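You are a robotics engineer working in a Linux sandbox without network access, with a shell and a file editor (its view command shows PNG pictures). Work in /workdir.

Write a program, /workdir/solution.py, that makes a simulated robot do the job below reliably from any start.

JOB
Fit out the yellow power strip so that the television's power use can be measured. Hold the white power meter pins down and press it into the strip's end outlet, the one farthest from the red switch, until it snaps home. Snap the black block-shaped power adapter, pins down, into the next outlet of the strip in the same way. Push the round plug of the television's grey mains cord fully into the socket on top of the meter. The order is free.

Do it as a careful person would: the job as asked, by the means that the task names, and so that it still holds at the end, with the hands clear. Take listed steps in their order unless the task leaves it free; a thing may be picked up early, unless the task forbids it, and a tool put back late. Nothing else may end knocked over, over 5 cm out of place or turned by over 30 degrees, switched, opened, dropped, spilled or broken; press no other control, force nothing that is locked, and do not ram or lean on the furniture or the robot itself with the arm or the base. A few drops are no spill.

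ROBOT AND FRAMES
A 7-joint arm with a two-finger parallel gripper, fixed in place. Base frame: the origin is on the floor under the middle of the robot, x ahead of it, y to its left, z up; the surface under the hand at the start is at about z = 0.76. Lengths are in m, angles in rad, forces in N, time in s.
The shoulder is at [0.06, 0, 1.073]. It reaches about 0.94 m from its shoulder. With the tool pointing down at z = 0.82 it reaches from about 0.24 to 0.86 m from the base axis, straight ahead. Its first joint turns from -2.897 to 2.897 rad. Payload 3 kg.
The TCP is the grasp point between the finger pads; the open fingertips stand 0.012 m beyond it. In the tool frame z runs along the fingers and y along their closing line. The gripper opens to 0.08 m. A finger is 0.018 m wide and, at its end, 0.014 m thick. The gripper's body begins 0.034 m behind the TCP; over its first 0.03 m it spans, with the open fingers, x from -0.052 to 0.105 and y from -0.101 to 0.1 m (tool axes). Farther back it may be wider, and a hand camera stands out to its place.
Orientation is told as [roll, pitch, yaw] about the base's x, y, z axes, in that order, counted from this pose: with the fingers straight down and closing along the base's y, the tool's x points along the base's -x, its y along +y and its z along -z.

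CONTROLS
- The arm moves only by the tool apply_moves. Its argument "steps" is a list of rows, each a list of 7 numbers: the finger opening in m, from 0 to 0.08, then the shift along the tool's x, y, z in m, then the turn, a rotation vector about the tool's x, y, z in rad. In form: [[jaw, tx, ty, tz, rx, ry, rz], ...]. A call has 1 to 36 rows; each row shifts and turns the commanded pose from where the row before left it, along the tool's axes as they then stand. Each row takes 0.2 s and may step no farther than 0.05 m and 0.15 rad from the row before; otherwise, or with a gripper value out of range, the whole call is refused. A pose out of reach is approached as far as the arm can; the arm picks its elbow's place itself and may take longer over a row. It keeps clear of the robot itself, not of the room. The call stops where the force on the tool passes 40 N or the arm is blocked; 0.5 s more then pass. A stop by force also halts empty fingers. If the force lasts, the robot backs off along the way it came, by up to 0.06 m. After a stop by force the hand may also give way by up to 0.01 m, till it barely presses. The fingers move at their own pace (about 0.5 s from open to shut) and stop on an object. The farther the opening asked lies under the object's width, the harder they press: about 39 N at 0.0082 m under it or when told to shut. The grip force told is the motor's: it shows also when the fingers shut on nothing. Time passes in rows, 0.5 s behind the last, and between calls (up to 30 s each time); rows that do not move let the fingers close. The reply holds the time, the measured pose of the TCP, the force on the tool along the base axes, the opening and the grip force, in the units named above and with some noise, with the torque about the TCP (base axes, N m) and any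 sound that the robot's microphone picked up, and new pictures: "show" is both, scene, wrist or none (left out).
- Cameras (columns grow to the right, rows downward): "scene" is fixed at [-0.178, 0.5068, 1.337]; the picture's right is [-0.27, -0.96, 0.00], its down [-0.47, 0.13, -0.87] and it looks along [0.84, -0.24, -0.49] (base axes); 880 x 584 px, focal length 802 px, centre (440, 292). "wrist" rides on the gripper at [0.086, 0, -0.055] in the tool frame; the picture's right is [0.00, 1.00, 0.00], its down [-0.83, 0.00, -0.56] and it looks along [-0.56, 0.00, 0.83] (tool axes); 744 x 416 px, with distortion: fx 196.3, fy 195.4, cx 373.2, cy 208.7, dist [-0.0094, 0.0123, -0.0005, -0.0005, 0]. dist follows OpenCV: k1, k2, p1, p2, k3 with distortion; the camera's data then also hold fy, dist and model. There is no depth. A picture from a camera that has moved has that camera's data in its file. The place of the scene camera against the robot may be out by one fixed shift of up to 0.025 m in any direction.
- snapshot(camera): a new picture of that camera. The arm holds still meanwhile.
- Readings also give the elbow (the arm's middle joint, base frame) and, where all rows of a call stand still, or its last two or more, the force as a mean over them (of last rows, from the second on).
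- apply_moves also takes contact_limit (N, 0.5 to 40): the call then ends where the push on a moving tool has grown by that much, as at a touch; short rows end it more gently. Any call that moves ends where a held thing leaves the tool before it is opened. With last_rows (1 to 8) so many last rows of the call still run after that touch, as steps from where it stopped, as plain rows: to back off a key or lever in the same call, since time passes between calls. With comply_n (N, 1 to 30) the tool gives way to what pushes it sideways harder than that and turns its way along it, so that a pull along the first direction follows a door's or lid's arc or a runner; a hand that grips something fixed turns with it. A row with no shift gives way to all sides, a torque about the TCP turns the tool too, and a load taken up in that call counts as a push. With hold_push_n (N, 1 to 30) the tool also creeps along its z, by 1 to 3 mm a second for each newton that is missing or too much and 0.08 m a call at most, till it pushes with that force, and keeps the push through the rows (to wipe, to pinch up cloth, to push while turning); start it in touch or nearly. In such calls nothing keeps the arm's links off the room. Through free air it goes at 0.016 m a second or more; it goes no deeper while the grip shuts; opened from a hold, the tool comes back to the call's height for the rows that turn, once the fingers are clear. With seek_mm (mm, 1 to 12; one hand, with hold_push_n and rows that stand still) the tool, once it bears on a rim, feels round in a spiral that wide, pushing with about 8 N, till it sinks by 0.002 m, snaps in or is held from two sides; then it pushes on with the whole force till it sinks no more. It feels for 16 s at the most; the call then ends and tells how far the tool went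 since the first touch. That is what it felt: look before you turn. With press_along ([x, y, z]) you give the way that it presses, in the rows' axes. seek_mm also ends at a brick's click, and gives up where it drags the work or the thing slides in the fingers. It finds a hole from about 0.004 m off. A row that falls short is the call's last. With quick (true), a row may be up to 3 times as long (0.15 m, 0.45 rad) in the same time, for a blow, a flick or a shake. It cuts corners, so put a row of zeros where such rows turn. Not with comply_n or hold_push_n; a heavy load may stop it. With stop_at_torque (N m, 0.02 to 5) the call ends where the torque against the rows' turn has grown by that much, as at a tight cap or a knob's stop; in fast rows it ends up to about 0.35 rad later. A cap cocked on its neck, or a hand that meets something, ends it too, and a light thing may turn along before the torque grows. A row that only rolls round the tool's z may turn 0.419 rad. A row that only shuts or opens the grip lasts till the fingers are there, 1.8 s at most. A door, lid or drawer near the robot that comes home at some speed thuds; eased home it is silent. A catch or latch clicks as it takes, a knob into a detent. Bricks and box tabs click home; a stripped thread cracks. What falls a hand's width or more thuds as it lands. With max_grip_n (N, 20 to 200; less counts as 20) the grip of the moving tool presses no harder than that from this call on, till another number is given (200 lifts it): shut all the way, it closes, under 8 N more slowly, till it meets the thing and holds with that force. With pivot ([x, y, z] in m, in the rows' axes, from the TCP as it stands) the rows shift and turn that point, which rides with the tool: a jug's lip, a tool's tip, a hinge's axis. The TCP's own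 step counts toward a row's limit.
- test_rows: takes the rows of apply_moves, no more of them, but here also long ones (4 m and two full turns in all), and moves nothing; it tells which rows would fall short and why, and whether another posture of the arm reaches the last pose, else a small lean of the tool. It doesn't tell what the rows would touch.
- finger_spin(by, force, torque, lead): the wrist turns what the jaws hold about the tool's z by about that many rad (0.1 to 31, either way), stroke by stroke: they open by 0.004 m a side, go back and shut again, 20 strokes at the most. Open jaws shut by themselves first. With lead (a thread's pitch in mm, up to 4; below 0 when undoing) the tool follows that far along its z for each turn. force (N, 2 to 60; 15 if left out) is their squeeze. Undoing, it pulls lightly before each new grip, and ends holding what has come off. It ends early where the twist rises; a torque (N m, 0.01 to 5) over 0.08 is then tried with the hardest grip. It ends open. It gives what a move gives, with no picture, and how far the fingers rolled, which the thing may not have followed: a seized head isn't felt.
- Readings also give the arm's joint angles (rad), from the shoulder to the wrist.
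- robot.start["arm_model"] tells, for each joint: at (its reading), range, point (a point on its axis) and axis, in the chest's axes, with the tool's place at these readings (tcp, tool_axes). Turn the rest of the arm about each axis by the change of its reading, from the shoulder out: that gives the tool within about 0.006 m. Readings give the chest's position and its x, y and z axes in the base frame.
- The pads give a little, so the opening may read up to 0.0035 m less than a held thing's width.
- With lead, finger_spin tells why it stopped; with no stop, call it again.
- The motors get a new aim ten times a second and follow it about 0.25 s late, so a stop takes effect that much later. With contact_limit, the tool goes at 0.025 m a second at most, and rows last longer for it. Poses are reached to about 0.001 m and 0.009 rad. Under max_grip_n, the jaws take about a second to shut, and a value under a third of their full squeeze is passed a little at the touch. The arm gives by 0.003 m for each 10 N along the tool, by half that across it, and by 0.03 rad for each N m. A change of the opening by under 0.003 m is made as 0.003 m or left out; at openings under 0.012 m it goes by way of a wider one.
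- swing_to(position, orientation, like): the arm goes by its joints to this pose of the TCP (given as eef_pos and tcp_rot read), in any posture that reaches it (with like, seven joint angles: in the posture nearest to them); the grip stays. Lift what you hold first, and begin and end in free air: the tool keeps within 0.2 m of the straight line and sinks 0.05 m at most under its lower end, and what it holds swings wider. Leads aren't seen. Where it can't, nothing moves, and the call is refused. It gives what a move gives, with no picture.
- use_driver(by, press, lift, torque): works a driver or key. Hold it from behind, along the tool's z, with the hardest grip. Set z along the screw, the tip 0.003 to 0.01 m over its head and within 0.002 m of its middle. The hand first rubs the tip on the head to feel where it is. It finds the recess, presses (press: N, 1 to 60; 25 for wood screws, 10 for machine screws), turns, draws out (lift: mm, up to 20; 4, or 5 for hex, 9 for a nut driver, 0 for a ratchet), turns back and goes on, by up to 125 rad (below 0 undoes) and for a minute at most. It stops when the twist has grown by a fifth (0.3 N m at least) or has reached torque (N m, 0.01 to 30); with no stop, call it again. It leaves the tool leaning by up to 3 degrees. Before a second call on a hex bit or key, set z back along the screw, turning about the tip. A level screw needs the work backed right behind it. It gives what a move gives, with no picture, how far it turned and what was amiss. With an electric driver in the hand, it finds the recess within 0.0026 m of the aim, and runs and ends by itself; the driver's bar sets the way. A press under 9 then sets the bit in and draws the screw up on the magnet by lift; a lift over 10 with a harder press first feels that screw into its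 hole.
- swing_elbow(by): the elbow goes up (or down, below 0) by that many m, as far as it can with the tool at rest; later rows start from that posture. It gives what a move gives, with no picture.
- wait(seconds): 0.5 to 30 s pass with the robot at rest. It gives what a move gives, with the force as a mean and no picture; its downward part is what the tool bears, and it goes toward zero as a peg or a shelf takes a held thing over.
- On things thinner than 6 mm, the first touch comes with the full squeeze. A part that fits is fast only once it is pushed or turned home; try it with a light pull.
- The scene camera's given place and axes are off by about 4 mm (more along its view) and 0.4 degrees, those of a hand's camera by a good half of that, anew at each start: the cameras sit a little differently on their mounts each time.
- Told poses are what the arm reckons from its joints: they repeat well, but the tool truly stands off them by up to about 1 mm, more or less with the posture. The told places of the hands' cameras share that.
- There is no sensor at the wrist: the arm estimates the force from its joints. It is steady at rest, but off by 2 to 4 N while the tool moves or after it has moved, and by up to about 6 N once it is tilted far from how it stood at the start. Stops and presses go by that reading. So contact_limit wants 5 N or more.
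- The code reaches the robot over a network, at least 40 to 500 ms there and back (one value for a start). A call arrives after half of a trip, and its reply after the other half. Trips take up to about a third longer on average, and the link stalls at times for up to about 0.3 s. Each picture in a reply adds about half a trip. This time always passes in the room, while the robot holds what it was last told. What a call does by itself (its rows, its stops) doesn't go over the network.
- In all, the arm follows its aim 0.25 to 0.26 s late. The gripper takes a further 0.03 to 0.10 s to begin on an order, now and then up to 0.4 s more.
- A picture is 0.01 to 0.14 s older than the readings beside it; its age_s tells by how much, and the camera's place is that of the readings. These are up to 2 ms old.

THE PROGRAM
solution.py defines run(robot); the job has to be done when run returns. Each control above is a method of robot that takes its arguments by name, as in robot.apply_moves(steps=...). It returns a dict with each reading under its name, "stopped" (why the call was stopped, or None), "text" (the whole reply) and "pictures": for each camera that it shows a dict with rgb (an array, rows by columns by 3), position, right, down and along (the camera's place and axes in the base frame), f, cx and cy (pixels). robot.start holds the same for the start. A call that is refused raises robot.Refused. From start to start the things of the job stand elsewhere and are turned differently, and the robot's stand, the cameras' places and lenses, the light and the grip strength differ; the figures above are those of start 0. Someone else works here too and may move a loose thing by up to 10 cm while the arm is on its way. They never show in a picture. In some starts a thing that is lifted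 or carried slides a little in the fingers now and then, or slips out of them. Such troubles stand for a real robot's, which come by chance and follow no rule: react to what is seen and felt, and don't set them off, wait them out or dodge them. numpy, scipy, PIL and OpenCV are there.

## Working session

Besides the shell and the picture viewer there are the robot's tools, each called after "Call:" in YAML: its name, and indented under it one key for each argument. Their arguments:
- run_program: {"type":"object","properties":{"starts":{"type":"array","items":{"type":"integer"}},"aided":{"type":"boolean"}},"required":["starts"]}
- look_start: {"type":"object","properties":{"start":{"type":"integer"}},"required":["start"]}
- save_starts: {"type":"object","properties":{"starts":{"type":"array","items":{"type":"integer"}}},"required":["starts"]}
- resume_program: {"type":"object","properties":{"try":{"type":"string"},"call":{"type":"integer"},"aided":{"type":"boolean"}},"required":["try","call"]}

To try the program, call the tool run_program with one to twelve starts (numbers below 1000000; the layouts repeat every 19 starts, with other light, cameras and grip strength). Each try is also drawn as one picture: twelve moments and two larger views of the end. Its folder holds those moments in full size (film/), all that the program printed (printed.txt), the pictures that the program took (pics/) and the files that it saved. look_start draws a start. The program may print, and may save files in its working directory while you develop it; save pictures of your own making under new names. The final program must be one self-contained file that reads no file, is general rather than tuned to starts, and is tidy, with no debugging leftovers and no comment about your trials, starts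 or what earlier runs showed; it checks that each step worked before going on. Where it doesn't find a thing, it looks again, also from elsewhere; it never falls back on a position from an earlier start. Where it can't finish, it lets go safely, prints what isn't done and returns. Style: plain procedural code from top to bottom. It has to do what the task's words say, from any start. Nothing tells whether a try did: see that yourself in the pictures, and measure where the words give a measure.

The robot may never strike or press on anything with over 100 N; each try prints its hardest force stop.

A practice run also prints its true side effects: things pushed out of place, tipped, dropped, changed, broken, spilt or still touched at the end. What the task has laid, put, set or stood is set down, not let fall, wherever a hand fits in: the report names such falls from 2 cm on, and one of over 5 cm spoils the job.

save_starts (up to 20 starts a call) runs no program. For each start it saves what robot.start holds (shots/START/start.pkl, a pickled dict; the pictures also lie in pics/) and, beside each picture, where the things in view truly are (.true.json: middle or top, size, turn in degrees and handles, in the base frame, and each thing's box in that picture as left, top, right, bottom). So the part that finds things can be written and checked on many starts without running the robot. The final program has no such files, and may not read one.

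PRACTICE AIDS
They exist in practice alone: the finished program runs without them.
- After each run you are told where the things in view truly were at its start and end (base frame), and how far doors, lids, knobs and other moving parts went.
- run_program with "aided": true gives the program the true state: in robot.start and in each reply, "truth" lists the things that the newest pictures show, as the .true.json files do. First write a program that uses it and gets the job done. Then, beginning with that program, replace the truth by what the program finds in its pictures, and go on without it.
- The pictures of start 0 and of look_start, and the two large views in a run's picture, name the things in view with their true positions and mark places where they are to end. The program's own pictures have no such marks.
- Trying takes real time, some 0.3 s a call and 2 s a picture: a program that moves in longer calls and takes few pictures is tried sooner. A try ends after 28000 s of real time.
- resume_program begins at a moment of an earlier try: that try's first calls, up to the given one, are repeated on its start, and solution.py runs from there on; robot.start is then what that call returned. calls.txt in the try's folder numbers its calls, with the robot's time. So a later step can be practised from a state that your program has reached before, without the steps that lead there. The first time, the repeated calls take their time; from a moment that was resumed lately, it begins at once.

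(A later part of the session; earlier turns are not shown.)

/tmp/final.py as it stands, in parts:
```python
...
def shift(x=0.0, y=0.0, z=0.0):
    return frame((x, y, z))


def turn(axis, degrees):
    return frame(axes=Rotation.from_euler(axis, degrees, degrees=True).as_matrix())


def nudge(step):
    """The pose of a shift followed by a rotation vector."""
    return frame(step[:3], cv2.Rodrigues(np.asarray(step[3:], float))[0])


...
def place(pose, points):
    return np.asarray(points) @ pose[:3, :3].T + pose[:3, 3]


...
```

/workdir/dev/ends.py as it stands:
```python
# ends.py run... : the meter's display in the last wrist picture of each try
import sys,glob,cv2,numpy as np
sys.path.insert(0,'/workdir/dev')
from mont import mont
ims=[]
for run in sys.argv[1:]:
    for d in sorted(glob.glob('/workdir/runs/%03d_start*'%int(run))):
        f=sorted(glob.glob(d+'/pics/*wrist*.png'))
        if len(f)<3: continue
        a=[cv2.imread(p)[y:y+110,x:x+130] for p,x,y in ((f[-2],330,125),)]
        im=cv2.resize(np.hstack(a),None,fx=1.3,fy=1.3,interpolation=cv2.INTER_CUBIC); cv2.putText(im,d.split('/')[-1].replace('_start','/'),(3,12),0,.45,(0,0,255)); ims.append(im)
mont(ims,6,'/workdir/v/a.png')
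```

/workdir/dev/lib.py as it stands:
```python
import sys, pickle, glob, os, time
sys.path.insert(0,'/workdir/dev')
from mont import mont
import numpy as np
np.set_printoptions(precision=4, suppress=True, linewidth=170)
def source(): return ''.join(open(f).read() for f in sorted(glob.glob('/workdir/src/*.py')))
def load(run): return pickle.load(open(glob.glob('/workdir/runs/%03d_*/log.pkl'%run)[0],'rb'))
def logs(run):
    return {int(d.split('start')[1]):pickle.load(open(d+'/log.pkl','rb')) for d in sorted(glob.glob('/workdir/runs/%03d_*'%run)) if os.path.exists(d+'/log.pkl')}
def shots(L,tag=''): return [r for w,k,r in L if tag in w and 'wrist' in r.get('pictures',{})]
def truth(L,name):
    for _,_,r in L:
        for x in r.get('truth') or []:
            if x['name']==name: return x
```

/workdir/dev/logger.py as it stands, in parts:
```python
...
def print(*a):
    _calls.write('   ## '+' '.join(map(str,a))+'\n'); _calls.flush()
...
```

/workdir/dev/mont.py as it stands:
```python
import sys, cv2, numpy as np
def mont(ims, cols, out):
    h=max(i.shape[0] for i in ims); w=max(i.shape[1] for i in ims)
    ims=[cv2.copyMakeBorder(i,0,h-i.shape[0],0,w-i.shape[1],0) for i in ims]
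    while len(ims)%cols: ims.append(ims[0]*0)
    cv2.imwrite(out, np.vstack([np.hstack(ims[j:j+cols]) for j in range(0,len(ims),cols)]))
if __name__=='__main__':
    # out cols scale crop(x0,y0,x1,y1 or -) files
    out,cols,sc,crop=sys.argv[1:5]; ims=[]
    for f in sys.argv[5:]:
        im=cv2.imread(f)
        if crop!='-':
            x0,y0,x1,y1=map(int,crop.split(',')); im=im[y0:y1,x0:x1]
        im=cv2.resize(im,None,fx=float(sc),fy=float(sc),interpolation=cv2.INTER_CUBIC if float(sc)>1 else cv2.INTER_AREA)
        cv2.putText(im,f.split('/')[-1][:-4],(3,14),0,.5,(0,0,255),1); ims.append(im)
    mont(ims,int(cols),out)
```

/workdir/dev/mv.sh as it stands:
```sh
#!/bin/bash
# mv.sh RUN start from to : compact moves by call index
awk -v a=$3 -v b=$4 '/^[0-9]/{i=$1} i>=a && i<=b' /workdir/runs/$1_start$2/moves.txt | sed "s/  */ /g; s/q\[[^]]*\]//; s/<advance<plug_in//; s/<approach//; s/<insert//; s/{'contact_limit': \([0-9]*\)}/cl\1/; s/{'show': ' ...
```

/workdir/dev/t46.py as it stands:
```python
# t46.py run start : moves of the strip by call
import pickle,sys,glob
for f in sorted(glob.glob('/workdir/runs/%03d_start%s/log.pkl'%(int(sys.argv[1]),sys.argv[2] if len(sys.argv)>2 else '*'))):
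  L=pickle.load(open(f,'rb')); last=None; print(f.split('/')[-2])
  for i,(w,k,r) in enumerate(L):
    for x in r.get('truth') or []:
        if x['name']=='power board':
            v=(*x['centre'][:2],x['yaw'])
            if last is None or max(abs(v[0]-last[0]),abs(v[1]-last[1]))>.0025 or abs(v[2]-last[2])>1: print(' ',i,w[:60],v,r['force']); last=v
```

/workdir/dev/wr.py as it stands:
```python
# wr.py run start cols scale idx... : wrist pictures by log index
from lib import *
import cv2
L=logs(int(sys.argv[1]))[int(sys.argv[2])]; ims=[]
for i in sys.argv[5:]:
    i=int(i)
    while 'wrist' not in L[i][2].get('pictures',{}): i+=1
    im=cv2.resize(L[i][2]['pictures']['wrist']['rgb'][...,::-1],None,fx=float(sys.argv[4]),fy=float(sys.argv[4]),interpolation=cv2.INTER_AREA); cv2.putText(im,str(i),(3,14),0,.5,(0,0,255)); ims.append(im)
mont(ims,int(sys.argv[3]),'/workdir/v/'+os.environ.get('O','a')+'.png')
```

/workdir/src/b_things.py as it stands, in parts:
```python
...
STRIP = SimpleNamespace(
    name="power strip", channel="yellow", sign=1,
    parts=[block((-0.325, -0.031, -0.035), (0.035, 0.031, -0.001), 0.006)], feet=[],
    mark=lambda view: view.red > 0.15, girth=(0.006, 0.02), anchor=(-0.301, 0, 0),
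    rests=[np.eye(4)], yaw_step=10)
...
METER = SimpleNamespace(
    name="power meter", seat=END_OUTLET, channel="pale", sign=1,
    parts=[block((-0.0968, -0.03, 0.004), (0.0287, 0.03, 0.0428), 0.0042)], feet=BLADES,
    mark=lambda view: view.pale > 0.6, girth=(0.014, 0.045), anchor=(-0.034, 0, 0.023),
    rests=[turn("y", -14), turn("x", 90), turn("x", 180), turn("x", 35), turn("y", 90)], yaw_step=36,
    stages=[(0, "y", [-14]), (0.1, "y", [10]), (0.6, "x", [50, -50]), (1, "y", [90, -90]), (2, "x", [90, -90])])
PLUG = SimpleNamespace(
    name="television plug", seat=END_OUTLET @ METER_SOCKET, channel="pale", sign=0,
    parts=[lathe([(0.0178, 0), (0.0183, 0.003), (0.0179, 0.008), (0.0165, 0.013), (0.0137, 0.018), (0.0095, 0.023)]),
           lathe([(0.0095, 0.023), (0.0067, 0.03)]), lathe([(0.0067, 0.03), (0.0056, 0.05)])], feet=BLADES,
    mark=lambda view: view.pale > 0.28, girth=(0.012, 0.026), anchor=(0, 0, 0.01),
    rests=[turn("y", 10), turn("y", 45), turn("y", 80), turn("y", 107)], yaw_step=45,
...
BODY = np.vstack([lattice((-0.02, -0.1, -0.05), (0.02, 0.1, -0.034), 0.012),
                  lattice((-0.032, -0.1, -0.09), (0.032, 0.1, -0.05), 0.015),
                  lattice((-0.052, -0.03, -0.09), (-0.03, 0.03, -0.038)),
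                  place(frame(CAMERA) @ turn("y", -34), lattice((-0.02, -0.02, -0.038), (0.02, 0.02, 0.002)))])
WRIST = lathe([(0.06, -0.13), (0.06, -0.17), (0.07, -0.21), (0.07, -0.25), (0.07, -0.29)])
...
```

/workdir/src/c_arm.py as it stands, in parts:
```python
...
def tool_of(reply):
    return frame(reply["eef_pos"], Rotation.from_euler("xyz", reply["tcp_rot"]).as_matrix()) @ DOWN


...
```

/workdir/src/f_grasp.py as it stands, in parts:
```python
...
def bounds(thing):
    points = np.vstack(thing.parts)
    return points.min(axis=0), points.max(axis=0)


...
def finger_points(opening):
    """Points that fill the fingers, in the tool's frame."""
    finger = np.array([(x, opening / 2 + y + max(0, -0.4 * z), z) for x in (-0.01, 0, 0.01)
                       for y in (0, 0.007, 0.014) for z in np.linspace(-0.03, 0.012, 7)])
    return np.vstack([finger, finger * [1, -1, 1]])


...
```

Call:
run_program:
  starts: [133,134,135,136,137,138,139,140,141,142]
  aided: true

```text
start 133: the program ran to its end; ended at 937 s after 483 calls; force stops 0; side effects: none; picture: runs/044_start133/film.png
truly, at the start (base frame, m): second board outlet middle [0.493, 0.57, 0.794], turned -33.0 degrees; right board outlet middle [0.6, 0.5, 0.794], turned -33.0 degrees; television plug middle [0.625, 0.359, 0.783], turned 152.0 degrees; meter outlet middle [0.427, 0.337, 0.82], turned -52.0 degrees; dust brush middle [-0.036, 0.742, 0.778], turned -31.0 degrees; power adapter middle [0.379, 0.506, 0.791], turned -45.0 degrees; meter mode key middle [0.402, 0.4, 0.804], slid to -0.0 (shut 0.0, open 0.001); meter reset key middle [0.416, 0.382, 0.81], slid to -0.0 (shut 0.0, open 0.001); power board switch middle [0.347, 0.664, 0.796], turned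 to 12.0 degrees (shut -12.0, open 12.0)
truly, at the end (base frame, m): television plug middle [0.607, 0.505, 0.857], turned -31.0 degrees; meter outlet middle [0.607, 0.504, 0.838], turned -31.0 degrees; meter reset key middle [0.58, 0.543, 0.84], slid to -0.0 (shut 0.0, open 0.001); meter mode key middle [0.559, 0.555, 0.84], slid to -0.0 (shut 0.0, open 0.001); power meter middle [0.575, 0.523, 0.809], turned -31.0 degrees; power adapter middle [0.493, 0.57, 0.811], turned -32.0 degrees; gamepad plug middle [0.756, 0.521, 0.791], turned -91.0 degrees; power board middle [0.481, 0.582, 0.777], turned -32.0 degrees; gamepad cord middle [0.772, 0.595, 0.767]; console power switch middle [0.862, 0.435, 0.832], slid to 0.012 (shut 0.0, open 0.012); console reset button middle [0.862, 0.403, 0.831], slid to -0.0 (shut 0.0, open 0.003); game cartridge middle [0.901, 0.474, 0.828], turned -91.0 degrees; phono plug middle [0.718, 0.736, 0.765], turned -37.0 degrees; sixteen-bit game console middle [0.891, 0.474, 0.794], turned -91.0 degrees; adapter cord middle [0.783, 0.705, 0.771]; power board switch middle [0.348, 0.664, 0.796], turned to 12.0 degrees (shut -12.0, open 12.0)
truly, parts that move: meter mode key slides from 0 (shut) to 1 (open) mm: -0 at the start, -0 to -0 on the way, -0 at the end; meter reset key slides from 0 (shut) to 1 (open) mm: -0 at the start, -0 to -0 on the way, -0 at the end; power board switch turns from -12 (shut) to 12 (open) degrees: 12 at the start, 12 to 12 on the way, 12 at the end; console power switch slides from 0 (shut) to 12 (open) mm: 12 at the start, 12 to 12 on the way, 12 at the end; console reset button slides from 0 (shut) to 3 (open) mm: -0 at the start, -0 to -0 on the way, -0 at the end

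start 134: the program ran to its end; ended at 650 s after 294 calls; force stops 0; side effects: none; picture: runs/044_start134/film.png
truly, at the start (base frame, m): second board outlet middle [0.493, 0.57, 0.794], turned -33.0 degrees; right board outlet middle [0.6, 0.5, 0.794], turned -33.0 degrees; television plug middle [0.587, 0.216, 0.786], turned -72.0 degrees; meter outlet middle [0.427, 0.337, 0.82], turned -52.0 degrees; light pen plug middle [0.732, 0.168, 0.767], turned 45.0 degrees; power meter middle [0.409, 0.359, 0.782], turned -52.0 degrees
truly, at the end (base frame, m): television plug middle [0.602, 0.499, 0.857], turned -33.0 degrees; meter outlet middle [0.602, 0.498, 0.838], turned -33.0 degrees; meter reset key middle [0.577, 0.538, 0.84], slid to -0.0 (shut 0.0, open 0.001); meter mode key middle [0.556, 0.551, 0.84], slid to -0.0 (shut 0.0, open 0.001); power meter middle [0.571, 0.518, 0.809], turned -33.0 degrees; power adapter middle [0.491, 0.567, 0.81], turned -33.0 degrees; gamepad plug middle [0.756, 0.521, 0.791], turned -91.0 degrees; power board middle [0.478, 0.579, 0.777], turned -33.0 degrees; console power switch middle [0.862, 0.435, 0.832], slid to 0.012 (shut 0.0, open 0.012); gamepad cord middle [0.772, 0.595, 0.767]; game cartridge middle [0.901, 0.474, 0.828], turned -91.0 degrees; sixteen-bit game console middle [0.891, 0.474, 0.794], turned -91.0 degrees; phono plug middle [0.718, 0.736, 0.765], turned -37.0 degrees; adapter cord middle [0.785, 0.703, 0.771]; power board switch middle [0.347, 0.664, 0.796], turned to 12.0 degrees (shut -12.0, open 12.0); phono plug middle [0.731, 0.75, 0.765], turned -27.0 degrees
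truly, parts that move: meter reset key slides from 0 (shut) to 1 (open) mm: -0 at the start, -0 to -0 on the way, -0 at the end; meter mode key slides from 0 (shut) to 1 (open) mm: -0 at the start, -0 to -0 on the way, -0 at the end; console reset button slides from 0 (shut) to 3 (open) mm: -0 at the start, -0 to -0 on the way, -0 at the end; television remote power key slides from 0 (shut) to 1 (open) mm: -0 at the start, -0 to -0 on the way, -0 at the end; television remote one key slides from 0 (shut) to 1 (open) mm: -0 at the start, -0 to -0 on the way, -0 at the end; console power switch slides from 0 (shut) to 12 (open) mm: 12 at the start, 12 to 12 on the way, 12 at the end; television remote source key slides from 0 (shut) to 1 (open) mm: -0 at the start, -0 to -0 on the way, -0 at the end; television remote two key slides from 0 (shut) to 1 (open) mm: -0 at the start, -0 to -0 on the way, -0 at the end

start 135: the program ran to its end; ended at 618 s after 303 calls; force stops 0; side effects: none; picture: runs/044_start135/film.png
truly, at the start (base frame, m): second board outlet middle [0.564, 0.57, 0.794], turned -33.0 degrees; right board outlet middle [0.671, 0.5, 0.794], turned -33.0 degrees; television plug middle [0.629, 0.297, 0.793], turned -51.0 degrees; meter outlet middle [0.498, 0.336, 0.82], turned -52.0 degrees; meter mode key middle [0.473, 0.4, 0.804], slid to -0.0 (shut 0.0, open 0.001); meter reset key middle [0.487, 0.381, 0.81], slid to -0.0 (shut 0.0, open 0.001); power meter middle [0.48, 0.359, 0.782], turned -52.0 degrees; power adapter middle [0.45, 0.506, 0.791], turned -45.0 degrees
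truly, at the end (base frame, m): television plug middle [0.675, 0.499, 0.857], turned -33.0 degrees; meter outlet middle [0.674, 0.498, 0.838], turned -33.0 degrees; meter reset key middle [0.649, 0.537, 0.84], slid to -0.0 (shut 0.0, open 0.001); meter mode key middle [0.628, 0.55, 0.84], slid to -0.0 (shut 0.0, open 0.001); power meter middle [0.644, 0.517, 0.809], turned -33.0 degrees; power adapter middle [0.563, 0.566, 0.811], turned -33.0 degrees; power board middle [0.55, 0.578, 0.777], turned -33.0 degrees; gamepad plug middle [0.826, 0.521, 0.791], turned -91.0 degrees; console power switch middle [0.933, 0.434, 0.832], slid to 0.012 (shut 0.0, open 0.012); gamepad cord middle [0.843, 0.595, 0.767]; game cartridge middle [0.972, 0.474, 0.828], turned -91.0 degrees; sixteen-bit game console middle [0.962, 0.474, 0.794], turned -91.0 degrees; phono plug middle [0.789, 0.736, 0.765], turned -37.0 degrees; adapter cord middle [0.856, 0.702, 0.771]; phono plug middle [0.802, 0.75, 0.765], turned -27.0 degrees; phono plug middle [0.92, 0.312, 0.765], turned 164.0 degrees
truly, parts that move: meter mode key slides from 0 (shut) to 1 (open) mm: -0 at the start, -0 to -0 on the way, -0 at the end; meter reset key slides from 0 (shut) to 1 (open) mm: -0 at the start, -0 to -0 on the way, -0 at the end; power board switch turns from -12 (shut) to 12 (open) degrees: 12 at the start, 12 to 12 on the way, 12 at the end; universal remote louder key slides from 0 (shut) to 1 (open) mm: -0 at the start, -0 to -0 on the way, -0 at the end; console power switch slides from 0 (shut) to 12 (open) mm: 12 at the start, 12 to 12 on the way, 12 at the end; console reset button slides from 0 (shut) to 3 (open) mm: -0 at the start, -0 to -0 on the way, -0 at the end; universal remote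 mute key slides from 0 (shut) to 1 (open) mm: -0 at the start, -0 to -0 on the way, -0 at the end; television remote power key slides from 0 (shut) to 1 (open) mm: -0 at the start, -0 to -0 on the way, -0 at the end

start 136: the program ran to its end; ended at 521 s after 296 calls; force stops 0; side effects: none; picture: runs/044_start136/film.png
truly, at the start (base frame, m): second board outlet middle [0.493, 0.57, 0.794], turned -33.0 degrees; right board outlet middle [0.6, 0.5, 0.794], turned -33.0 degrees; television plug middle [0.774, 0.25, 0.793], turned 108.0 degrees; meter outlet middle [0.427, 0.336, 0.82], turned -52.0 degrees; meter reset key middle [0.416, 0.381, 0.81], slid to -0.0 (shut 0.0, open 0.001); power meter middle [0.409, 0.359, 0.782], turned -52.0 degrees; meter mode key middle [0.402, 0.4, 0.804], slid to -0.0 (shut 0.0, open 0.001)
truly, at the end (base frame, m): television plug middle [0.604, 0.499, 0.858], turned -33.0 degrees; meter outlet middle [0.602, 0.498, 0.838], turned -33.0 degrees; meter reset key middle [0.577, 0.538, 0.84], slid to -0.0 (shut 0.0, open 0.001); meter mode key middle [0.557, 0.551, 0.84], slid to -0.0 (shut 0.0, open 0.001); power meter middle [0.572, 0.518, 0.809], turned -33.0 degrees; power adapter middle [0.491, 0.566, 0.811], turned -33.0 degrees; gamepad plug middle [0.756, 0.521, 0.791], turned -91.0 degrees; power board middle [0.479, 0.579, 0.777], turned -33.0 degrees; console power switch middle [0.862, 0.434, 0.832], slid to 0.012 (shut 0.0, open 0.012); gamepad cord middle [0.772, 0.595, 0.767]; console reset button middle [0.862, 0.402, 0.831], slid to -0.0 (shut 0.0, open 0.003); game cartridge middle [0.901, 0.474, 0.828], turned -91.0 degrees; sixteen-bit game console middle [0.891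, 0.474, 0.794], turned -91.0 degrees; phono plug middle [0.719, 0.736, 0.765], turned -37.0 degrees; adapter cord middle [0.785, 0.702, 0.771]; phono plug middle [0.731, 0.75, 0.765], turned -27.0 degrees
truly, parts that move: meter reset key slides from 0 (shut) to 1 (open) mm: -0 at the start, -0 to -0 on the way, -0 at the end; meter mode key slides from 0 (shut) to 1 (open) mm: -0 at the start, -0 to -0 on the way, -0 at the end; console reset button slides from 0 (shut) to 3 (open) mm: -0 at the start, -0 to -0 on the way, -0 at the end; console power switch slides from 0 (shut) to 12 (open) mm: 12 at the start, 12 to 12 on the way, 12 at the end; power board switch turns from -12 (shut) to 12 (open) degrees: 12 at the start, 12 to 12 on the way, 12 at the end; television remote power key slides from 0 (shut) to 1 (open) mm: -0 at the start, -0 to -0 on the way, -0 at the end; television remote source key slides from 0 (shut) to 1 (open) mm: -0 at the start, -0 to -0 on the way, -0 at the end; television remote one key slides from 0 (shut) to 1 (open) mm: -0 at the start, -0 to -0 on the way, -0 at the end

start 137: the program ran to its end; ended at 523 s after 280 calls; force stops 0; side effects: none; picture: runs/044_start137/film.png
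truly, at the start (base frame, m): second board outlet middle [0.564, 0.57, 0.794], turned -33.0 degrees; right board outlet middle [0.671, 0.5, 0.794], turned -33.0 degrees; television plug middle [0.636, 0.24, 0.784], turned -172.0 degrees; meter outlet middle [0.498, 0.336, 0.82], turned -52.0 degrees; power adapter middle [0.45, 0.506, 0.791], turned -45.0 degrees; dust brush middle [0.035, 0.742, 0.778], turned -31.0 degrees; meter mode key middle [0.473, 0.4, 0.804], slid to -0.0 (shut 0.0, open 0.001); power board switch middle [0.418, 0.664, 0.796], turned to 12.0 degrees (shut -12.0, open 12.0); meter reset key middle [0.487, 0.381, 0.81], slid to -0.0 (shut 0.0, open 0.001); power meter middle [0.48, 0.359, 0.782], turned -52.0 degrees
truly, at the end (base frame, m): television plug middle [0.675, 0.498, 0.857], turned -33.0 degrees; meter outlet middle [0.675, 0.498, 0.838], turned -33.0 degrees; meter reset key middle [0.649, 0.537, 0.84], slid to -0.0 (shut 0.0, open 0.001); meter mode key middle [0.629, 0.55, 0.84], slid to -0.0 (shut 0.0, open 0.001); power meter middle [0.644, 0.517, 0.809], turned -33.0 degrees; power adapter middle [0.563, 0.566, 0.811], turned -33.0 degrees; power board middle [0.55, 0.578, 0.777], turned -33.0 degrees; gamepad plug middle [0.826, 0.521, 0.791], turned -91.0 degrees; console power switch middle [0.933, 0.434, 0.832], slid to 0.012 (shut 0.0, open 0.012); gamepad cord middle [0.843, 0.595, 0.767]; console reset button middle [0.932, 0.402, 0.831], slid to -0.0 (shut 0.0, open 0.003); game cartridge middle [0.972, 0.474, 0.828], turned -91.0 degrees; sixteen-bit game console middle [0.962, 0.474, 0.794], turned -91.0 degrees; phono plug middle [0.789, 0.736, 0.765], turned -37.0 degrees; adapter cord middle [0.855,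 0.702, 0.771]; phono plug middle [0.802, 0.75, 0.765], turned -27.0 degrees
truly, parts that move: meter mode key slides from 0 (shut) to 1 (open) mm: -0 at the start, -0 to -0 on the way, -0 at the end; power board switch turns from -12 (shut) to 12 (open) degrees: 12 at the start, 12 to 12 on the way, 12 at the end; meter reset key slides from 0 (shut) to 1 (open) mm: -0 at the start, -0 to -0 on the way, -0 at the end; console power switch slides from 0 (shut) to 12 (open) mm: 12 at the start, 12 to 12 on the way, 12 at the end; console reset button slides from 0 (shut) to 3 (open) mm: -0 at the start, -0 to -0 on the way, -0 at the end; television remote power key slides from 0 (shut) to 1 (open) mm: -0 at the start, -0 to -0 on the way, -0 at the end; television remote source key slides from 0 (shut) to 1 (open) mm: -0 at the start, -0 to -0 on the way, -0 at the end; television remote two key slides from 0 (shut) to 1 (open) mm: -0 at the start, -0 to -0 on the way, -0 at the end

start 138: the program ran to its end; ended at 581 s after 319 calls; force stops 0; side effects: none; picture: runs/044_start138/film.png
truly, at the start (base frame, m): second board outlet middle [0.528, 0.605, 0.794], turned -33.0 degrees; right board outlet middle [0.635, 0.536, 0.794], turned -33.0 degrees; television plug middle [0.695, 0.335, 0.794], turned 168.0 degrees; meter outlet middle [0.462, 0.372, 0.82], turned -52.0 degrees
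truly, at the end (base frame, m): television plug middle [0.639, 0.533, 0.858], turned -33.0 degrees; meter outlet middle [0.639, 0.534, 0.838], turned -33.0 degrees; meter reset key middle [0.614, 0.573, 0.84], slid to -0.0 (shut 0.0, open 0.001); meter mode key middle [0.593, 0.587, 0.84], slid to -0.0 (shut 0.0, open 0.001); power meter middle [0.608, 0.554, 0.809], turned -33.0 degrees; power adapter middle [0.527, 0.602, 0.811], turned -33.0 degrees; power board middle [0.515, 0.614, 0.777], turned -33.0 degrees; gamepad plug middle [0.791, 0.557, 0.791], turned -91.0 degrees; console power switch middle [0.897, 0.47, 0.832], slid to 0.012 (shut 0.0, open 0.012); gamepad cord middle [0.808, 0.63, 0.767]; console reset button middle [0.897, 0.438, 0.831], slid to -0.0 (shut 0.0, open 0.003); game cartridge middle [0.936, 0.509, 0.828], turned -91.0 degrees; sixteen-bit game console middle [0.926, 0.509, 0.794], turned -91.0 degrees; phono plug middle [0.754, 0.771, 0.765], turned -37.0 degrees; adapter cord middle [0.82, 0.738, 0.771]; phono plug middle [0.766, 0.786, 0.765], turned -27.0 degrees
truly, parts that move: meter reset key slides from 0 (shut) to 1 (open) mm: -0 at the start, -0 to -0 on the way, -0 at the end; meter mode key slides from 0 (shut) to 1 (open) mm: -0 at the start, -0 to -0 on the way, -0 at the end; power board switch turns from -12 (shut) to 12 (open) degrees: 12 at the start, 12 to 12 on the way, 12 at the end; console power switch slides from 0 (shut) to 12 (open) mm: 12 at the start, 12 to 12 on the way, 12 at the end; console reset button slides from 0 (shut) to 3 (open) mm: -0 at the start, -0 to -0 on the way, -0 at the end; universal remote mute key slides from 0 (shut) to 1 (open) mm: -0 at the start, -0 to -0 on the way, -0 at the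 end; universal remote louder key slides from 0 (shut) to 1 (open) mm: -0 at the start, -0 to -0 on the way, -0 at the end; television remote power key slides from 0 (shut) to 1 (open) mm: -0 at the start, -0 to -0 on the way, -0 at the end

start 139: the program ran to its end; ended at 572 s after 290 calls; force stops 0; side effects: none; picture: runs/044_start139/film.png
truly, at the start (base frame, m): second board outlet middle [0.457, 0.535, 0.794], turned -33.0 degrees; right board outlet middle [0.565, 0.465, 0.794], turned -33.0 degrees; television plug middle [0.54, 0.331, 0.783], turned 62.0 degrees; meter outlet middle [0.391, 0.301, 0.82], turned -52.0 degrees; meter reset key middle [0.381, 0.346, 0.81], slid to -0.0 (shut 0.0, open 0.001); meter mode key middle [0.366, 0.365, 0.804], slid to -0.0 (shut 0.0, open 0.001); power meter middle [0.374, 0.323, 0.782], turned -52.0 degrees; power adapter middle [0.343, 0.471, 0.791], turned -45.0 degrees; power board middle [0.443, 0.544, 0.777], turned -33.0 degrees; power board switch middle [0.312, 0.628, 0.796], turned to 12.0 degrees (shut -12.0, open 12.0)
truly, at the end (base frame, m): television plug middle [0.573, 0.467, 0.857], turned -32.0 degrees; meter outlet middle [0.572, 0.467, 0.838], turned -32.0 degrees; meter reset key middle [0.546, 0.506, 0.84], slid to -0.0 (shut 0.0, open 0.001); meter mode key middle [0.525, 0.519, 0.84], slid to -0.0 (shut 0.0, open 0.001); power meter middle [0.541, 0.486, 0.809], turned -32.0 degrees; power adapter middle [0.459, 0.533, 0.811], turned -32.0 degrees; gamepad plug middle [0.72, 0.486, 0.791], turned -91.0 degrees; power board middle [0.446, 0.545, 0.777], turned -32.0 degrees; console power switch middle [0.827, 0.399, 0.832], slid to 0.012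 (shut 0.0, open 0.012); gamepad cord middle [0.737, 0.56, 0.767]; console reset button middle [0.826, 0.367, 0.831], slid to -0.0 (shut 0.0, open 0.003); game cartridge middle [0.865, 0.439, 0.828], turned -91.0 degrees; sixteen-bit game console middle [0.855, 0.439, 0.794], turned -91.0 degrees; phono plug middle [0.683, 0.701, 0.765], turned -37.0 degrees; adapter cord middle [0.75, 0.667, 0.771]; phono plug middle [0.696, 0.715, 0.765], turned -27.0 degrees
truly, parts that move: meter reset key slides from 0 (shut) to 1 (open) mm: -0 at the start, -0 to -0 on the way, -0 at the end; meter mode key slides from 0 (shut) to 1 (open) mm: -0 at the start, -0 to -0 on the way, -0 at the end; power board switch turns from -12 (shut) to 12 (open) degrees: 12 at the start, 12 to 12 on the way, 12 at the end; universal remote mute key slides from 0 (shut) to 1 (open) mm: -0 at the start, -0 to -0 on the way, -0 at the end; console power switch slides from 0 (shut) to 12 (open) mm: 12 at the start, 12 to 12 on the way, 12 at the end; console reset button slides from 0 (shut) to 3 (open) mm: -0 at the start, -0 to -0 on the way, -0 at the end; universal remote louder key slides from 0 (shut) to 1 (open) mm: -0 at the start, -0 to -0 on the way, -0 at the end

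start 140: the program ran to its end; ended at 469 s after 277 calls; force stops 0; side effects: none; picture: runs/044_start140/film.png
truly, at the start (base frame, m): second board outlet middle [0.493, 0.57, 0.794], turned -33.0 degrees; right board outlet middle [0.6, 0.5, 0.794], turned -33.0 degrees; television plug middle [0.601, 0.347, 0.783], turned 63.0 degrees; meter outlet middle [0.427, 0.337, 0.82], turned -52.0 degrees; meter reset key middle [0.416, 0.382, 0.81], slid to -0.0 (shut 0.0, open 0.001); power meter middle [0.409, 0.359, 0.782], turned -52.0 degrees; meter mode key middle [0.402, 0.4, 0.804], slid to -0.0 (shut 0.0, open 0.001); power adapter middle [0.379, 0.506, 0.791], turned -45.0 degrees
truly, at the end (base frame, m): television plug middle [0.601, 0.495, 0.857], turned -33.0 degrees; meter outlet middle [0.6, 0.494, 0.838], turned -33.0 degrees; meter reset key middle [0.575, 0.534, 0.84], slid to -0.0 (shut 0.0, open 0.001); meter mode key middle [0.555, 0.547, 0.84], slid to -0.0 (shut 0.0, open 0.001); power meter middle [0.57, 0.514, 0.809], turned -33.0 degrees; power adapter middle [0.49, 0.564, 0.811], turned -34.0 degrees; gamepad plug middle [0.756, 0.521, 0.791], turned -91.0 degrees; power board middle [0.477, 0.577, 0.777], turned -34.0 degrees; console power switch middle [0.862, 0.435, 0.832], slid to 0.012 (shut 0.0, open 0.012); gamepad cord middle [0.772, 0.595, 0.767]; game cartridge middle [0.901, 0.474, 0.828], turned -91.0 degrees; sixteen-bit game console middle [0.891, 0.474, 0.794], turned -91.0 degrees; phono plug middle [0.718, 0.736, 0.765], turned -37.0 degrees; power board switch middle [0.348, 0.663, 0.796], turned to 12.0 degrees (shut -12.0, open 12.0); adapter cord middle [0.785, 0.702, 0.771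]; phono plug middle [0.731, 0.75, 0.765], turned -27.0 degrees
truly, parts that move: meter reset key slides from 0 (shut) to 1 (open) mm: -0 at the start, -0 to -0 on the way, -0 at the end; meter mode key slides from 0 (shut) to 1 (open) mm: -0 at the start, -0 to -0 on the way, -0 at the end; power board switch turns from -12 (shut) to 12 (open) degrees: 12 at the start, 12 to 12 on the way, 12 at the end; universal remote mute key slides from 0 (shut) to 1 (open) mm: -0 at the start, -0 to -0 on the way, -0 at the end; console power switch slides from 0 (shut) to 12 (open) mm: 12 at the start, 12 to 12 on the way, 12 at the end; console reset button slides from 0 (shut) to 3 (open) mm: -0 at the start, -0 to -0 on the way, -0 at the end; television remote power key slides from 0 (shut) to 1 (open) mm: -0 at the start, -0 to -0 on the way, -0 at the end; television remote source key slides from 0 (shut) to 1 (open) mm: -0 at the start, -0 to -0 on the way, -0 at the end

start 141: the program ran to its end; ended at 573 s after 287 calls; force stops 0; side effects: none; picture: runs/044_start141/film.png
truly, at the start (base frame, m): second board outlet middle [0.493, 0.57, 0.794], turned -33.0 degrees; right board outlet middle [0.6, 0.5, 0.794], turned -33.0 degrees; television plug middle [0.745, 0.271, 0.793], turned 78.0 degrees; meter outlet middle [0.427, 0.336, 0.82], turned -52.0 degrees; meter mode key middle [0.402, 0.4, 0.804], slid to -0.0 (shut 0.0, open 0.001); power adapter middle [0.379, 0.506, 0.791], turned -45.0 degrees; meter reset key middle [0.416, 0.381, 0.81], slid to -0.0 (shut 0.0, open 0.001); power meter middle [0.409, 0.359, 0.782], turned -52.0 degrees; power board switch middle [0.348, 0.664, 0.796], turned to 12.0 degrees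 (shut -12.0, open 12.0); power board middle [0.479, 0.579, 0.777], turned -33.0 degrees
truly, at the end (base frame, m): television plug middle [0.603, 0.498, 0.857], turned -33.0 degrees; meter outlet middle [0.602, 0.497, 0.838], turned -33.0 degrees; meter reset key middle [0.577, 0.537, 0.84], slid to -0.0 (shut 0.0, open 0.001); meter mode key middle [0.557, 0.55, 0.84], slid to -0.0 (shut 0.0, open 0.001); power meter middle [0.572, 0.517, 0.809], turned -33.0 degrees; power adapter middle [0.491, 0.566, 0.811], turned -33.0 degrees; gamepad plug middle [0.756, 0.521, 0.791], turned -91.0 degrees; power board middle [0.478, 0.578, 0.777], turned -33.0 degrees; console power switch middle [0.862, 0.434, 0.832], slid to 0.012 (shut 0.0, open 0.012); gamepad cord middle [0.772, 0.595, 0.767]; console reset button middle [0.862, 0.402, 0.831], slid to -0.0 (shut 0.0, open 0.003); game cartridge middle [0.901, 0.474, 0.828], turned -91.0 degrees; sixteen-bit game console middle [0.891, 0.474, 0.794], turned -91.0 degrees; phono plug middle [0.719, 0.736, 0.765], turned -37.0 degrees; adapter cord middle [0.785, 0.702, 0.771]; phono plug middle [0.731, 0.75, 0.765], turned -27.0 degrees
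truly, parts that move: meter mode key slides from 0 (shut) to 1 (open) mm: -0 at the start, -0 to -0 on the way, -0 at the end; meter reset key slides from 0 (shut) to 1 (open) mm: -0 at the start, -0 to -0 on the way, -0 at the end; power board switch turns from -12 (shut) to 12 (open) degrees: 12 at the start, 12 to 12 on the way, 12 at the end; console power switch slides from 0 (shut) to 12 (open) mm: 12 at the start, 12 to 12 on the way, 12 at the end; console reset button slides from 0 (shut) to 3 (open) mm: -0 at the start, -0 to -0 on the way, -0 at the end; television remote power key slides from 0 (shut) to 1 (open) mm: -0 at the start, -0 to -0 on the way, -0 at the end; television remote source key slides from 0 (shut) to 1 (open) mm: -0 at the start, -0 to -0 on the way, -0 at the end; television remote one key slides from 0 (shut) to 1 (open) mm: -0 at the start, -0 to -0 on the way, -0 at the end

start 142: the program ran to its end; ended at 571 s after 305 calls; force stops 0; side effects: none; picture: runs/044_start142/film.png
truly, at the start (base frame, m): second board outlet middle [0.528, 0.535, 0.794], turned -33.0 degrees; right board outlet middle [0.635, 0.465, 0.794], turned -33.0 degrees; television plug middle [0.664, 0.383, 0.793], turned -105.0 degrees; meter outlet middle [0.462, 0.301, 0.82], turned -52.0 degrees; power meter middle [0.445, 0.323, 0.782], turned -52.0 degrees; meter reset key middle [0.451, 0.346, 0.81], slid to -0.0 (shut 0.0, open 0.001); meter mode key middle [0.437, 0.365, 0.804], slid to -0.0 (shut 0.0, open 0.001); power adapter middle [0.414, 0.471, 0.791], turned -45.0 degrees
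truly, at the end (base frame, m): television plug middle [0.639, 0.465, 0.857], turned -33.0 degrees; meter outlet middle [0.638, 0.464, 0.838], turned -33.0 degrees; meter reset key middle [0.613, 0.504, 0.84], slid to -0.0 (shut 0.0, open 0.001); meter mode key middle [0.593, 0.517, 0.84], slid to -0.0 (shut 0.0, open 0.001); power meter middle [0.608, 0.484, 0.809], turned -33.0 degrees; power adapter middle [0.527, 0.533, 0.811], turned -33.0 degrees; gamepad plug middle [0.791, 0.486, 0.791], turned -91.0 degrees; power board middle [0.514, 0.544, 0.777], turned -33.0 degrees; console power switch middle [0.897, 0.399, 0.832], slid to 0.012 (shut 0.0, open 0.012); gamepad cord middle [0.808, 0.56, 0.767]; game cartridge middle [0.936, 0.439, 0.828], turned -91.0 degrees; sixteen-bit game console middle [0.926, 0.439, 0.794], turned -91.0 degrees; phono plug middle [0.754, 0.701, 0.765], turned -37.0 degrees; adapter cord middle [0.82, 0.668, 0.771]; power board switch middle [0.383, 0.629, 0.796], turned to 12.0 degrees (shut -12.0, open 12.0); phono plug middle [0.766, 0.715, 0.765], turned -27.0 degrees
truly, parts that move: meter reset key slides from 0 (shut) to 1 (open) mm: -0 at the start, -0 to -0 on the way, -0 at the end; meter mode key slides from 0 (shut) to 1 (open) mm: -0 at the start, -0 to -0 on the way, -0 at the end; power board switch turns from -12 (shut) to 12 (open) degrees: 12 at the start, 12 to 12 on the way, 12 at the end; universal remote mute key slides from 0 (shut) to 1 (open) mm: -0 at the start, -0 to -0 on the way, -0 at the end; console power switch slides from 0 (shut) to 12 (open) mm: 12 at the start, 12 to 12 on the way, 12 at the end; console reset button slides from 0 (shut) to 3 (open) mm: -0 at the start, -0 to -0 on the way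, -0 at the end; universal remote right key slides from 0 (shut) to 1 (open) mm: -0 at the start, -0 to -0 on the way, -0 at the end; universal remote louder key slides from 0 (shut) to 1 (open) mm: -0 at the start, -0 to -0 on the way, -0 at the end
```

```bash
cd /workdir; dev/q.sh 044 | grep -v "inspect adapter\|take television\|inspect television plug 0.[789]" | cut -c1-130 | head -90; python3 dev/ends.py 44
```

```text
=== 044_start133
50 held 0.84 [-6.8 -0.6 -12.6 0.7 0.8 -1.8]
148 seek failed 
185 STRIP (array([0.596, 0.492]), np.float64(-34.4))
217 twist 2 0.73 11.22 3.02 yaw 156 dyaw 3
247 socket 1 [1.2 15.6 0. 0. 0. 4.3]
255 seek failed dyaw -5 tilt 5/0
264 seek failed dyaw -14 tilt 1/3
273 seek failed dyaw -15 tilt 0/1
282 seek failed dyaw -31 tilt 0/2
293 seek failed dyaw -13 tilt 1/0
304 seek failed dyaw -46 tilt 1/1
315 seek failed dyaw -20 tilt 1/2
319 Starting afresh: the pins of the television plug do not find the slots.
347 While putting it back: the television plug could not be carried on.
395 in socket television plug 0.47
413 twist 2 0.65 9.71 2.5 yaw 160 dyaw 2
=== 044_start134
197 in socket television plug 0.46
215 twist 2 0.71 7.5 1.71 yaw -69 dyaw 3
240 seek failed dyaw 7 tilt 1/1
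250 seek failed dyaw 8 tilt 0/1
293 still adapter 0.59 3.1
=== 044_start135
119 in socket power meter 0.22
249 twist 7 0.73 3.81 1.09 yaw -51 dyaw 0
=== 044_start136
202 in socket television plug 0.58
238 twist 5 0.6 2.53 0.43 yaw 108 dyaw -0
=== 044_start137
121 in socket power meter 0.22
200 in socket television plug 0.51
218 twist 2 0.66 13.64 4.48 yaw -166 dyaw 6
=== 044_start138
142 held 0.97 [1.7 -0.1 -12.2 -0.7 -5.9 1.9]
253 twist 7 0.71 4.12 1.16 yaw 170 dyaw 2
285 press 32 1.6 [-5.6, -1.0, 26.2]
294 press 35 snap 1.3 [-1.3, 4.7, 3.5]
=== 044_start139
222 twist 3 0.67 12.51 1.55 yaw 65 dyaw 1
252 socket 0 [1.1 7.7 0. 0. 0. 0.5]
=== 044_start140
180 STRIP (array([0.599, 0.495]), np.float64(-33.6))
212 twist 2 0.68 10.98 3.14 yaw 64 dyaw 1
276 still adapter 0.58 3.6
=== 044_start141
229 twist 5 0.76 3.03 0.64 yaw 79 dyaw 1
=== 044_start142
115 in socket power meter 0.22
241 twist 6 0.75 3.69 0.57 yaw -103 dyaw 2
```

```bash
cd /workdir; grep "take tel" runs/044_start13[39]/moves.txt | cut -c1-120; python3 dev/t46.py 44 133 | head -20; W=170 dev/mv.sh 044 133 222 255 | grep -v "look<\|## held\|## transport" | cut -c1-130 | sed 's/<approach<insert//; s/<insert<advance//'
```

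```text
runs/044_start133/moves.txt:   ## take television plug yaw -152.0 lean 36 theta 30 crowd 0
runs/044_start133/moves.txt:   ## take television plug yaw -135.0 lean 39 theta 30 crowd 0
runs/044_start139/moves.txt:   ## take television plug yaw 115.0 lean 40 theta 30 crowd 0
044_start133
  3 travel<look<inspect_strip<inspect_strip<inspect<find (0.478, 0.579, -33.0) [-0.2, 1.2, 1.0]
  148 feel_in<insert<advance<plug_in (0.476, 0.575, -35.0) [12.4, 0.0, 7.0]
  229 transport<approach<insert<advance<plug_in (0.481, 0.582, -32.0) [0.4, 0.8, 0.1]
222 move<take cl10 n2 p[0.6044, 0.3498, 0.7937] r[ 5.4 35.9 -150. ] F[-0.4, 0.5, 0.6] op0.0352  
 ## unmoved 0.85 [ 0. 0. -1. -14. 2. -3.]
224 set_jaw<take  n4 p[0.6044, 0.3496, 0.794] r[ 5.4 35.9 -150. ] F[-0.4, 0.2, 1.0] op0.0109  
225 transport cl12 n12 p[0.6072, 0.3757, 0.8141] r[-17.8 30.1 164.4] F[-0.2, -0.3, 0.3] op0.0108  
 ## truth plug: dyaw 2 tilt 64/64 d [ 0. -1. 1.]
227 transport cl12 n11 p[0.6099, 0.4007, 0.818] r[-30.7 14.8 125.3] F[-1.1, -1.0, 1.2] op0.0108  
 ## truth plug: dyaw 1 tilt 50/51 d [-0. -0. 0.]
229 transport cl12 n11 p[0.6245, 0.4261, 0.8325] r[-31.1 -3.9 90.9] F[0.4, 0.8, 0.1] op0.0109  
 ## truth plug: dyaw -7 tilt 33/35 d [-0. -1. -0.]
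231 transport cl12 n11 p[0.6413, 0.4523, 0.8668] r[-20.5 -17.8 54.4] F[0.3, 1.5, 0.2] op0.0107  
 ## truth plug: dyaw -6 tilt 21/20 d [-1. -1. 1.]
233 transport cl12 n5 p[0.6368, 0.4614, 0.8983] r[-15.2 -20.9 38.6] F[-0.3, 1.3, -0.6] op0.0107  
 ## truth plug: dyaw -6 tilt 17/15 d [-2. -0. 0.]
235 transport cl12 n3 p[0.6336, 0.4665, 0.9] r[-12.1 -21.7 30.7] F[0.3, 1.8, -0.2] op0.0107  
 ## truth plug: dyaw -7 tilt 15/12 d [-1. -1. 0.]
237 transport cl12 n3 p[0.6306, 0.4719, 0.9094] r[ -8.9 -22.2 22.8] F[0.2, 0.4, 0.6] op0.0107  
 ## truth plug: dyaw -7 tilt 14/9 d [-0. -0. -0.]
239 transport cl12 n3 p[0.6282, 0.477, 0.9114] r[ -5.9 -21.5 14.6] F[0.6, 1.1, 0.0] op0.0107  
 ## truth plug: dyaw -6 tilt 11/7 d [-0. 0. -1.]
241 transport cl12 n3 p[0.6262, 0.4815, 0.9116] r[ -3.1 -20.6 7. ] F[0.0, 0.5, 0.0] op0.0107  
 ## truth plug: dyaw -6 tilt 9/4 d [ 0. -0. -0.]
243 transport cl12 n3 p[0.6236, 0.4865, 0.9118] r[ -0.4 -19.3 -0.6] F[-0.1, 1.4, 1.3] op0.0107  
 ## truth plug: dyaw -5 tilt 7/2 d [ 0. -0. -1.]
245 transport cl12 n3 p[0.6224, 0.4888, 0.9116] r[ 0.7 -17.1 -5.4] F[-1.4, 1.0, -0.1] op0.0107  
 ## truth plug: dyaw -5 tilt 5/1 d [ 0. -0. -1.]
247 move<carry<transport cl12 n1 p[0.6224, 0.4897, 0.9143] r[ 1.5 -17.1 -5.5] F[-1.7, 0.5, -0.7] op0.0107  
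 ## unmoved 1.0 [ -1. -0. 1. -2. -1. -13.]
 ## socket 1 [ 1.2 15.6 0. 0. 0. 4.3]
248 transport cl12 n3 p[0.6327, 0.502, 0.9099] r[ 1.2 -17.1 -1.6] F[-0.8, -0.4, -0.6] op0.0107  
 ## truth plug: dyaw -6 tilt 5/1 d [ 0. -0. -1.]
250 move<carry<transport cl12 n1 p[0.6323, 0.5033, 0.9155] r[ 0.6 -17.1 -0.7] F[0.5, 1.3, -0.5] op0.0107  
 ## socket 0 [-0.2 -0. 0. 0. 0. -0.8]
251 look  n1 p[0.6323, 0.5028, 0.915] r[ 0.5 -17.1 -0.7] F[0.1, 0.6, -0.5] op0.0107  
 ## truth plug: dyaw -5 tilt 5/0 d [-0. -0. -1.]
252 move<carry cl12 n3 p[0.608, 0.5032, 0.9119] r[ 1. -17.5 -1.7] F[0.2, 1.1, -1.6] op0.0107  
253 move<carry<feel_in<advance cl12 n1 p[0.6084, 0.5036, 0.9065] r[ 0.6 -17.1 -2. ] F[0.6, 0.4, -1.0] op0.0107  
254 lower<feel_in cl6 n6 p[0.6086, 0.5035, 0.9028] r[ 0.6 -17.1 -2. ] F[0.6, 0.1, 0.4] op0.0107  stopped in row 5: the force on th
 ## touch 16.6
255 feel_in {'hold_push_n': 12, 'seek_mm': 4} n3 p[0.609, 0.5035, 0.902] r[ 1.4 -17.1 -1.6] F[-1.2, 3.6, 9.7] op0.0104  
 ## seek [ 0.3 0.8 15.8 0.3 0.3 0.3] 
```

```bash
cd /workdir/dev; python3 wr.py 44 133 2 0.7 226 228 230 232; cat > t53.py <<'E'
from lib import *
H={}; exec(source(),H); globals().update(H)
L=logs(44)[133]
strip=shift(.596,.492,.7955)@turn('z',-34.4)
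held=L[228][1]['before']; a,b=tool_of(L[228][2]),tool_of(L[230][2])
p=a; P=[p]
for r in L[229][1]['steps']: p=p@nudge(r[1:]); P.append(p)
def dist(pts,thing,pose):
    lo,hi=bounds(thing); q=place(inv(pose),pts); return (1e3*norm(np.maximum(np.maximum(lo-q,q-hi),0),axis=1).min()).round()
for p in P:
    plug=place(p@held,np.vstack(PLUG.parts+PLUG.feet))
    print(p[:3,3].round(3),[(dist(x,STRIP,strip),dist(x,METER,strip)) for x in (plug,place(p,BODY),place(p,WRIST),place(p,finger_points(.011)))])
E
python3 t53.py | sed 's/np.float64//g'
```

```text
[0.61  0.401 0.818] [((46.0), (43.0)), ((53.0), (15.0)), ((134.0), (98.0)), ((35.0), (30.0))]
[0.61  0.401 0.817] [((45.0), (43.0)), ((52.0), (15.0)), ((134.0), (97.0)), ((35.0), (30.0))]
[0.612 0.403 0.82 ] [((45.0), (41.0)), ((53.0), (16.0)), ((135.0), (98.0)), ((36.0), (30.0))]
[0.613 0.406 0.82 ] [((43.0), (39.0)), ((52.0), (16.0)), ((133.0), (96.0)), ((35.0), (31.0))]
[0.615 0.408 0.821] [((42.0), (37.0)), ((50.0), (15.0)), ((133.0), (95.0)), ((33.0), (31.0))]
[0.616 0.411 0.821] [((40.0), (35.0)), ((49.0), (13.0)), ((132.0), (94.0)), ((31.0), (30.0))]
[0.618 0.413 0.823] [((40.0), (33.0)), ((47.0), (13.0)), ((132.0), (94.0)), ((29.0), (29.0))]
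[0.619 0.416 0.826] [((41.0), (31.0)), ((48.0), (13.0)), ((133.0), (94.0)), ((27.0), (29.0))]
[0.62  0.418 0.829] [((40.0), (30.0)), ((51.0), (12.0)), ((134.0), (95.0)), ((25.0), (26.0))]
[0.622 0.421 0.831] [((38.0), (28.0)), ((54.0), (12.0)), ((136.0), (96.0)), ((24.0), (23.0))]
[0.623 0.423 0.834] [((37.0), (27.0)), ((54.0), (14.0)), ((137.0), (98.0)), ((24.0), (19.0))]
[0.624 0.426 0.832] [((35.0), (25.0)), ((48.0), (14.0)), ((135.0), (95.0)), ((22.0), (15.0))]
```

View /workdir/v/a.png

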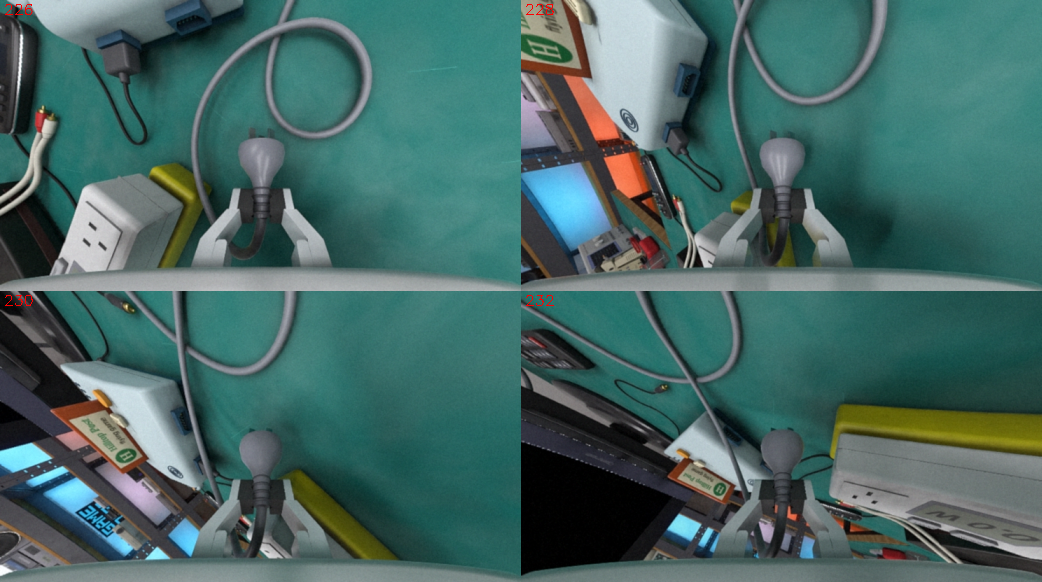

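```bash
cd /workdir/dev; cat > t54.py <<'E'
import glob,re,numpy as np
for f in sorted(glob.glob('/workdir/runs/0[2-9][0-9]_*/moves.txt')):
    if int(f.split('/')[-2][:3])<26: continue
    on=False
    def out():
        if on and D and S: print(f.split('/')[-2].replace('_start','/'),'spin %4.0f'%sp0,'take',D[0],'seeks',' '.join(S))
    for l in open(f):
        if '## take' in l or 'afresh' in l:
            out(); on='## take tele' in l; Y=[]; D=[]; S=[]; continue
        if not on: continue
        m=re.search(r' r\[\s*(\S+)\s+(\S+)\s+([-\d.]+)',l)
        if m and 'op0.01' in l or m and 'op0.00' in l: Y.append(float(m.group(3)))
        if 'truth plug' in l: D.append(int(l.split()[4]))
        if '## touch' in l and D:
            if not S: y=np.degrees(np.unwrap(np.radians(Y))); sp0=y[-1]-y[0]
            S.append(str(D[-1]))
    out()
E
python3 t54.py | sort -k3 -n
```

```text
026/16 spin -267 take 6 seeks 4
036/124 spin -256 take 5 seeks 5
030/127 spin -217 take -13 seeks -16 -25 -23 -38 -19 -53 -25
044/133 spin -215 take -1 seeks -2
044/133 spin -212 take 2 seeks -5 -14 -15 -31 -13 -46 -20
030/119 spin -205 take 3 seeks 1
039/128 spin -157 take 2 seeks 1
028/14 spin -156 take -1 seeks 0
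028/3 spin -141 take 1 seeks -3
044/136 spin -140 take -1 seeks -3
028/12 spin -129 take 2 seeks 0
030/121 spin -127 take -3 seeks 6
036/120 spin -125 take 0 seeks -2
044/140 spin -119 take 0 seeks 0
026/6 spin -118 take 3 seeks 3
044/139 spin -118 take 6 seeks 1
026/16 spin -117 take -137 seeks -139 -140 -134 -147 -127 -156 -122
044/141 spin -112 take 2 seeks 1
028/8 spin -110 take -1 seeks -4 -9
030/129 spin  -95 take 2 seeks 3
036/117 spin  -77 take 3 seeks 1
036/122 spin  -55 take 1 seeks -1
028/2 spin   15 take 37 seeks 36 35 38 16 32 8 41
044/135 spin   19 take 0 seeks -1
030/115 spin   40 take 5 seeks 6 9 19 7 26
044/134 spin   40 take 6 seeks 7 8 14
036/123 spin   41 take 5 seeks 4
036/116 spin   52 take 0 seeks -1
026/9 spin   55 take 17 seeks 16 14 15
026/10 spin   57 take 64 seeks 63
030/131 spin   68 take -2 seeks -1
044/142 spin   70 take 3 seeks 2
039/125 spin   72 take 0 seeks 1
028/11 spin   74 take -2 seeks 8 5 10
028/10 spin  117 take 2 seeks 2
030/118 spin  117 take 9 seeks 5
044/137 spin  118 take 7 seeks 3
028/16 spin  125 take -1 seeks -1
030/127 spin  134 take -8 seeks 2
044/138 spin  155 take 3 seeks 4
038/114 spin  184 take -2 seeks 2 -6 -6 -28
030/132 spin  188 take -1 seeks -1
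026/16 spin  196 take -69 seeks -69 -74 -67 -81 -60 -87 -53
034/114 spin  198 take 3 seeks 0
```

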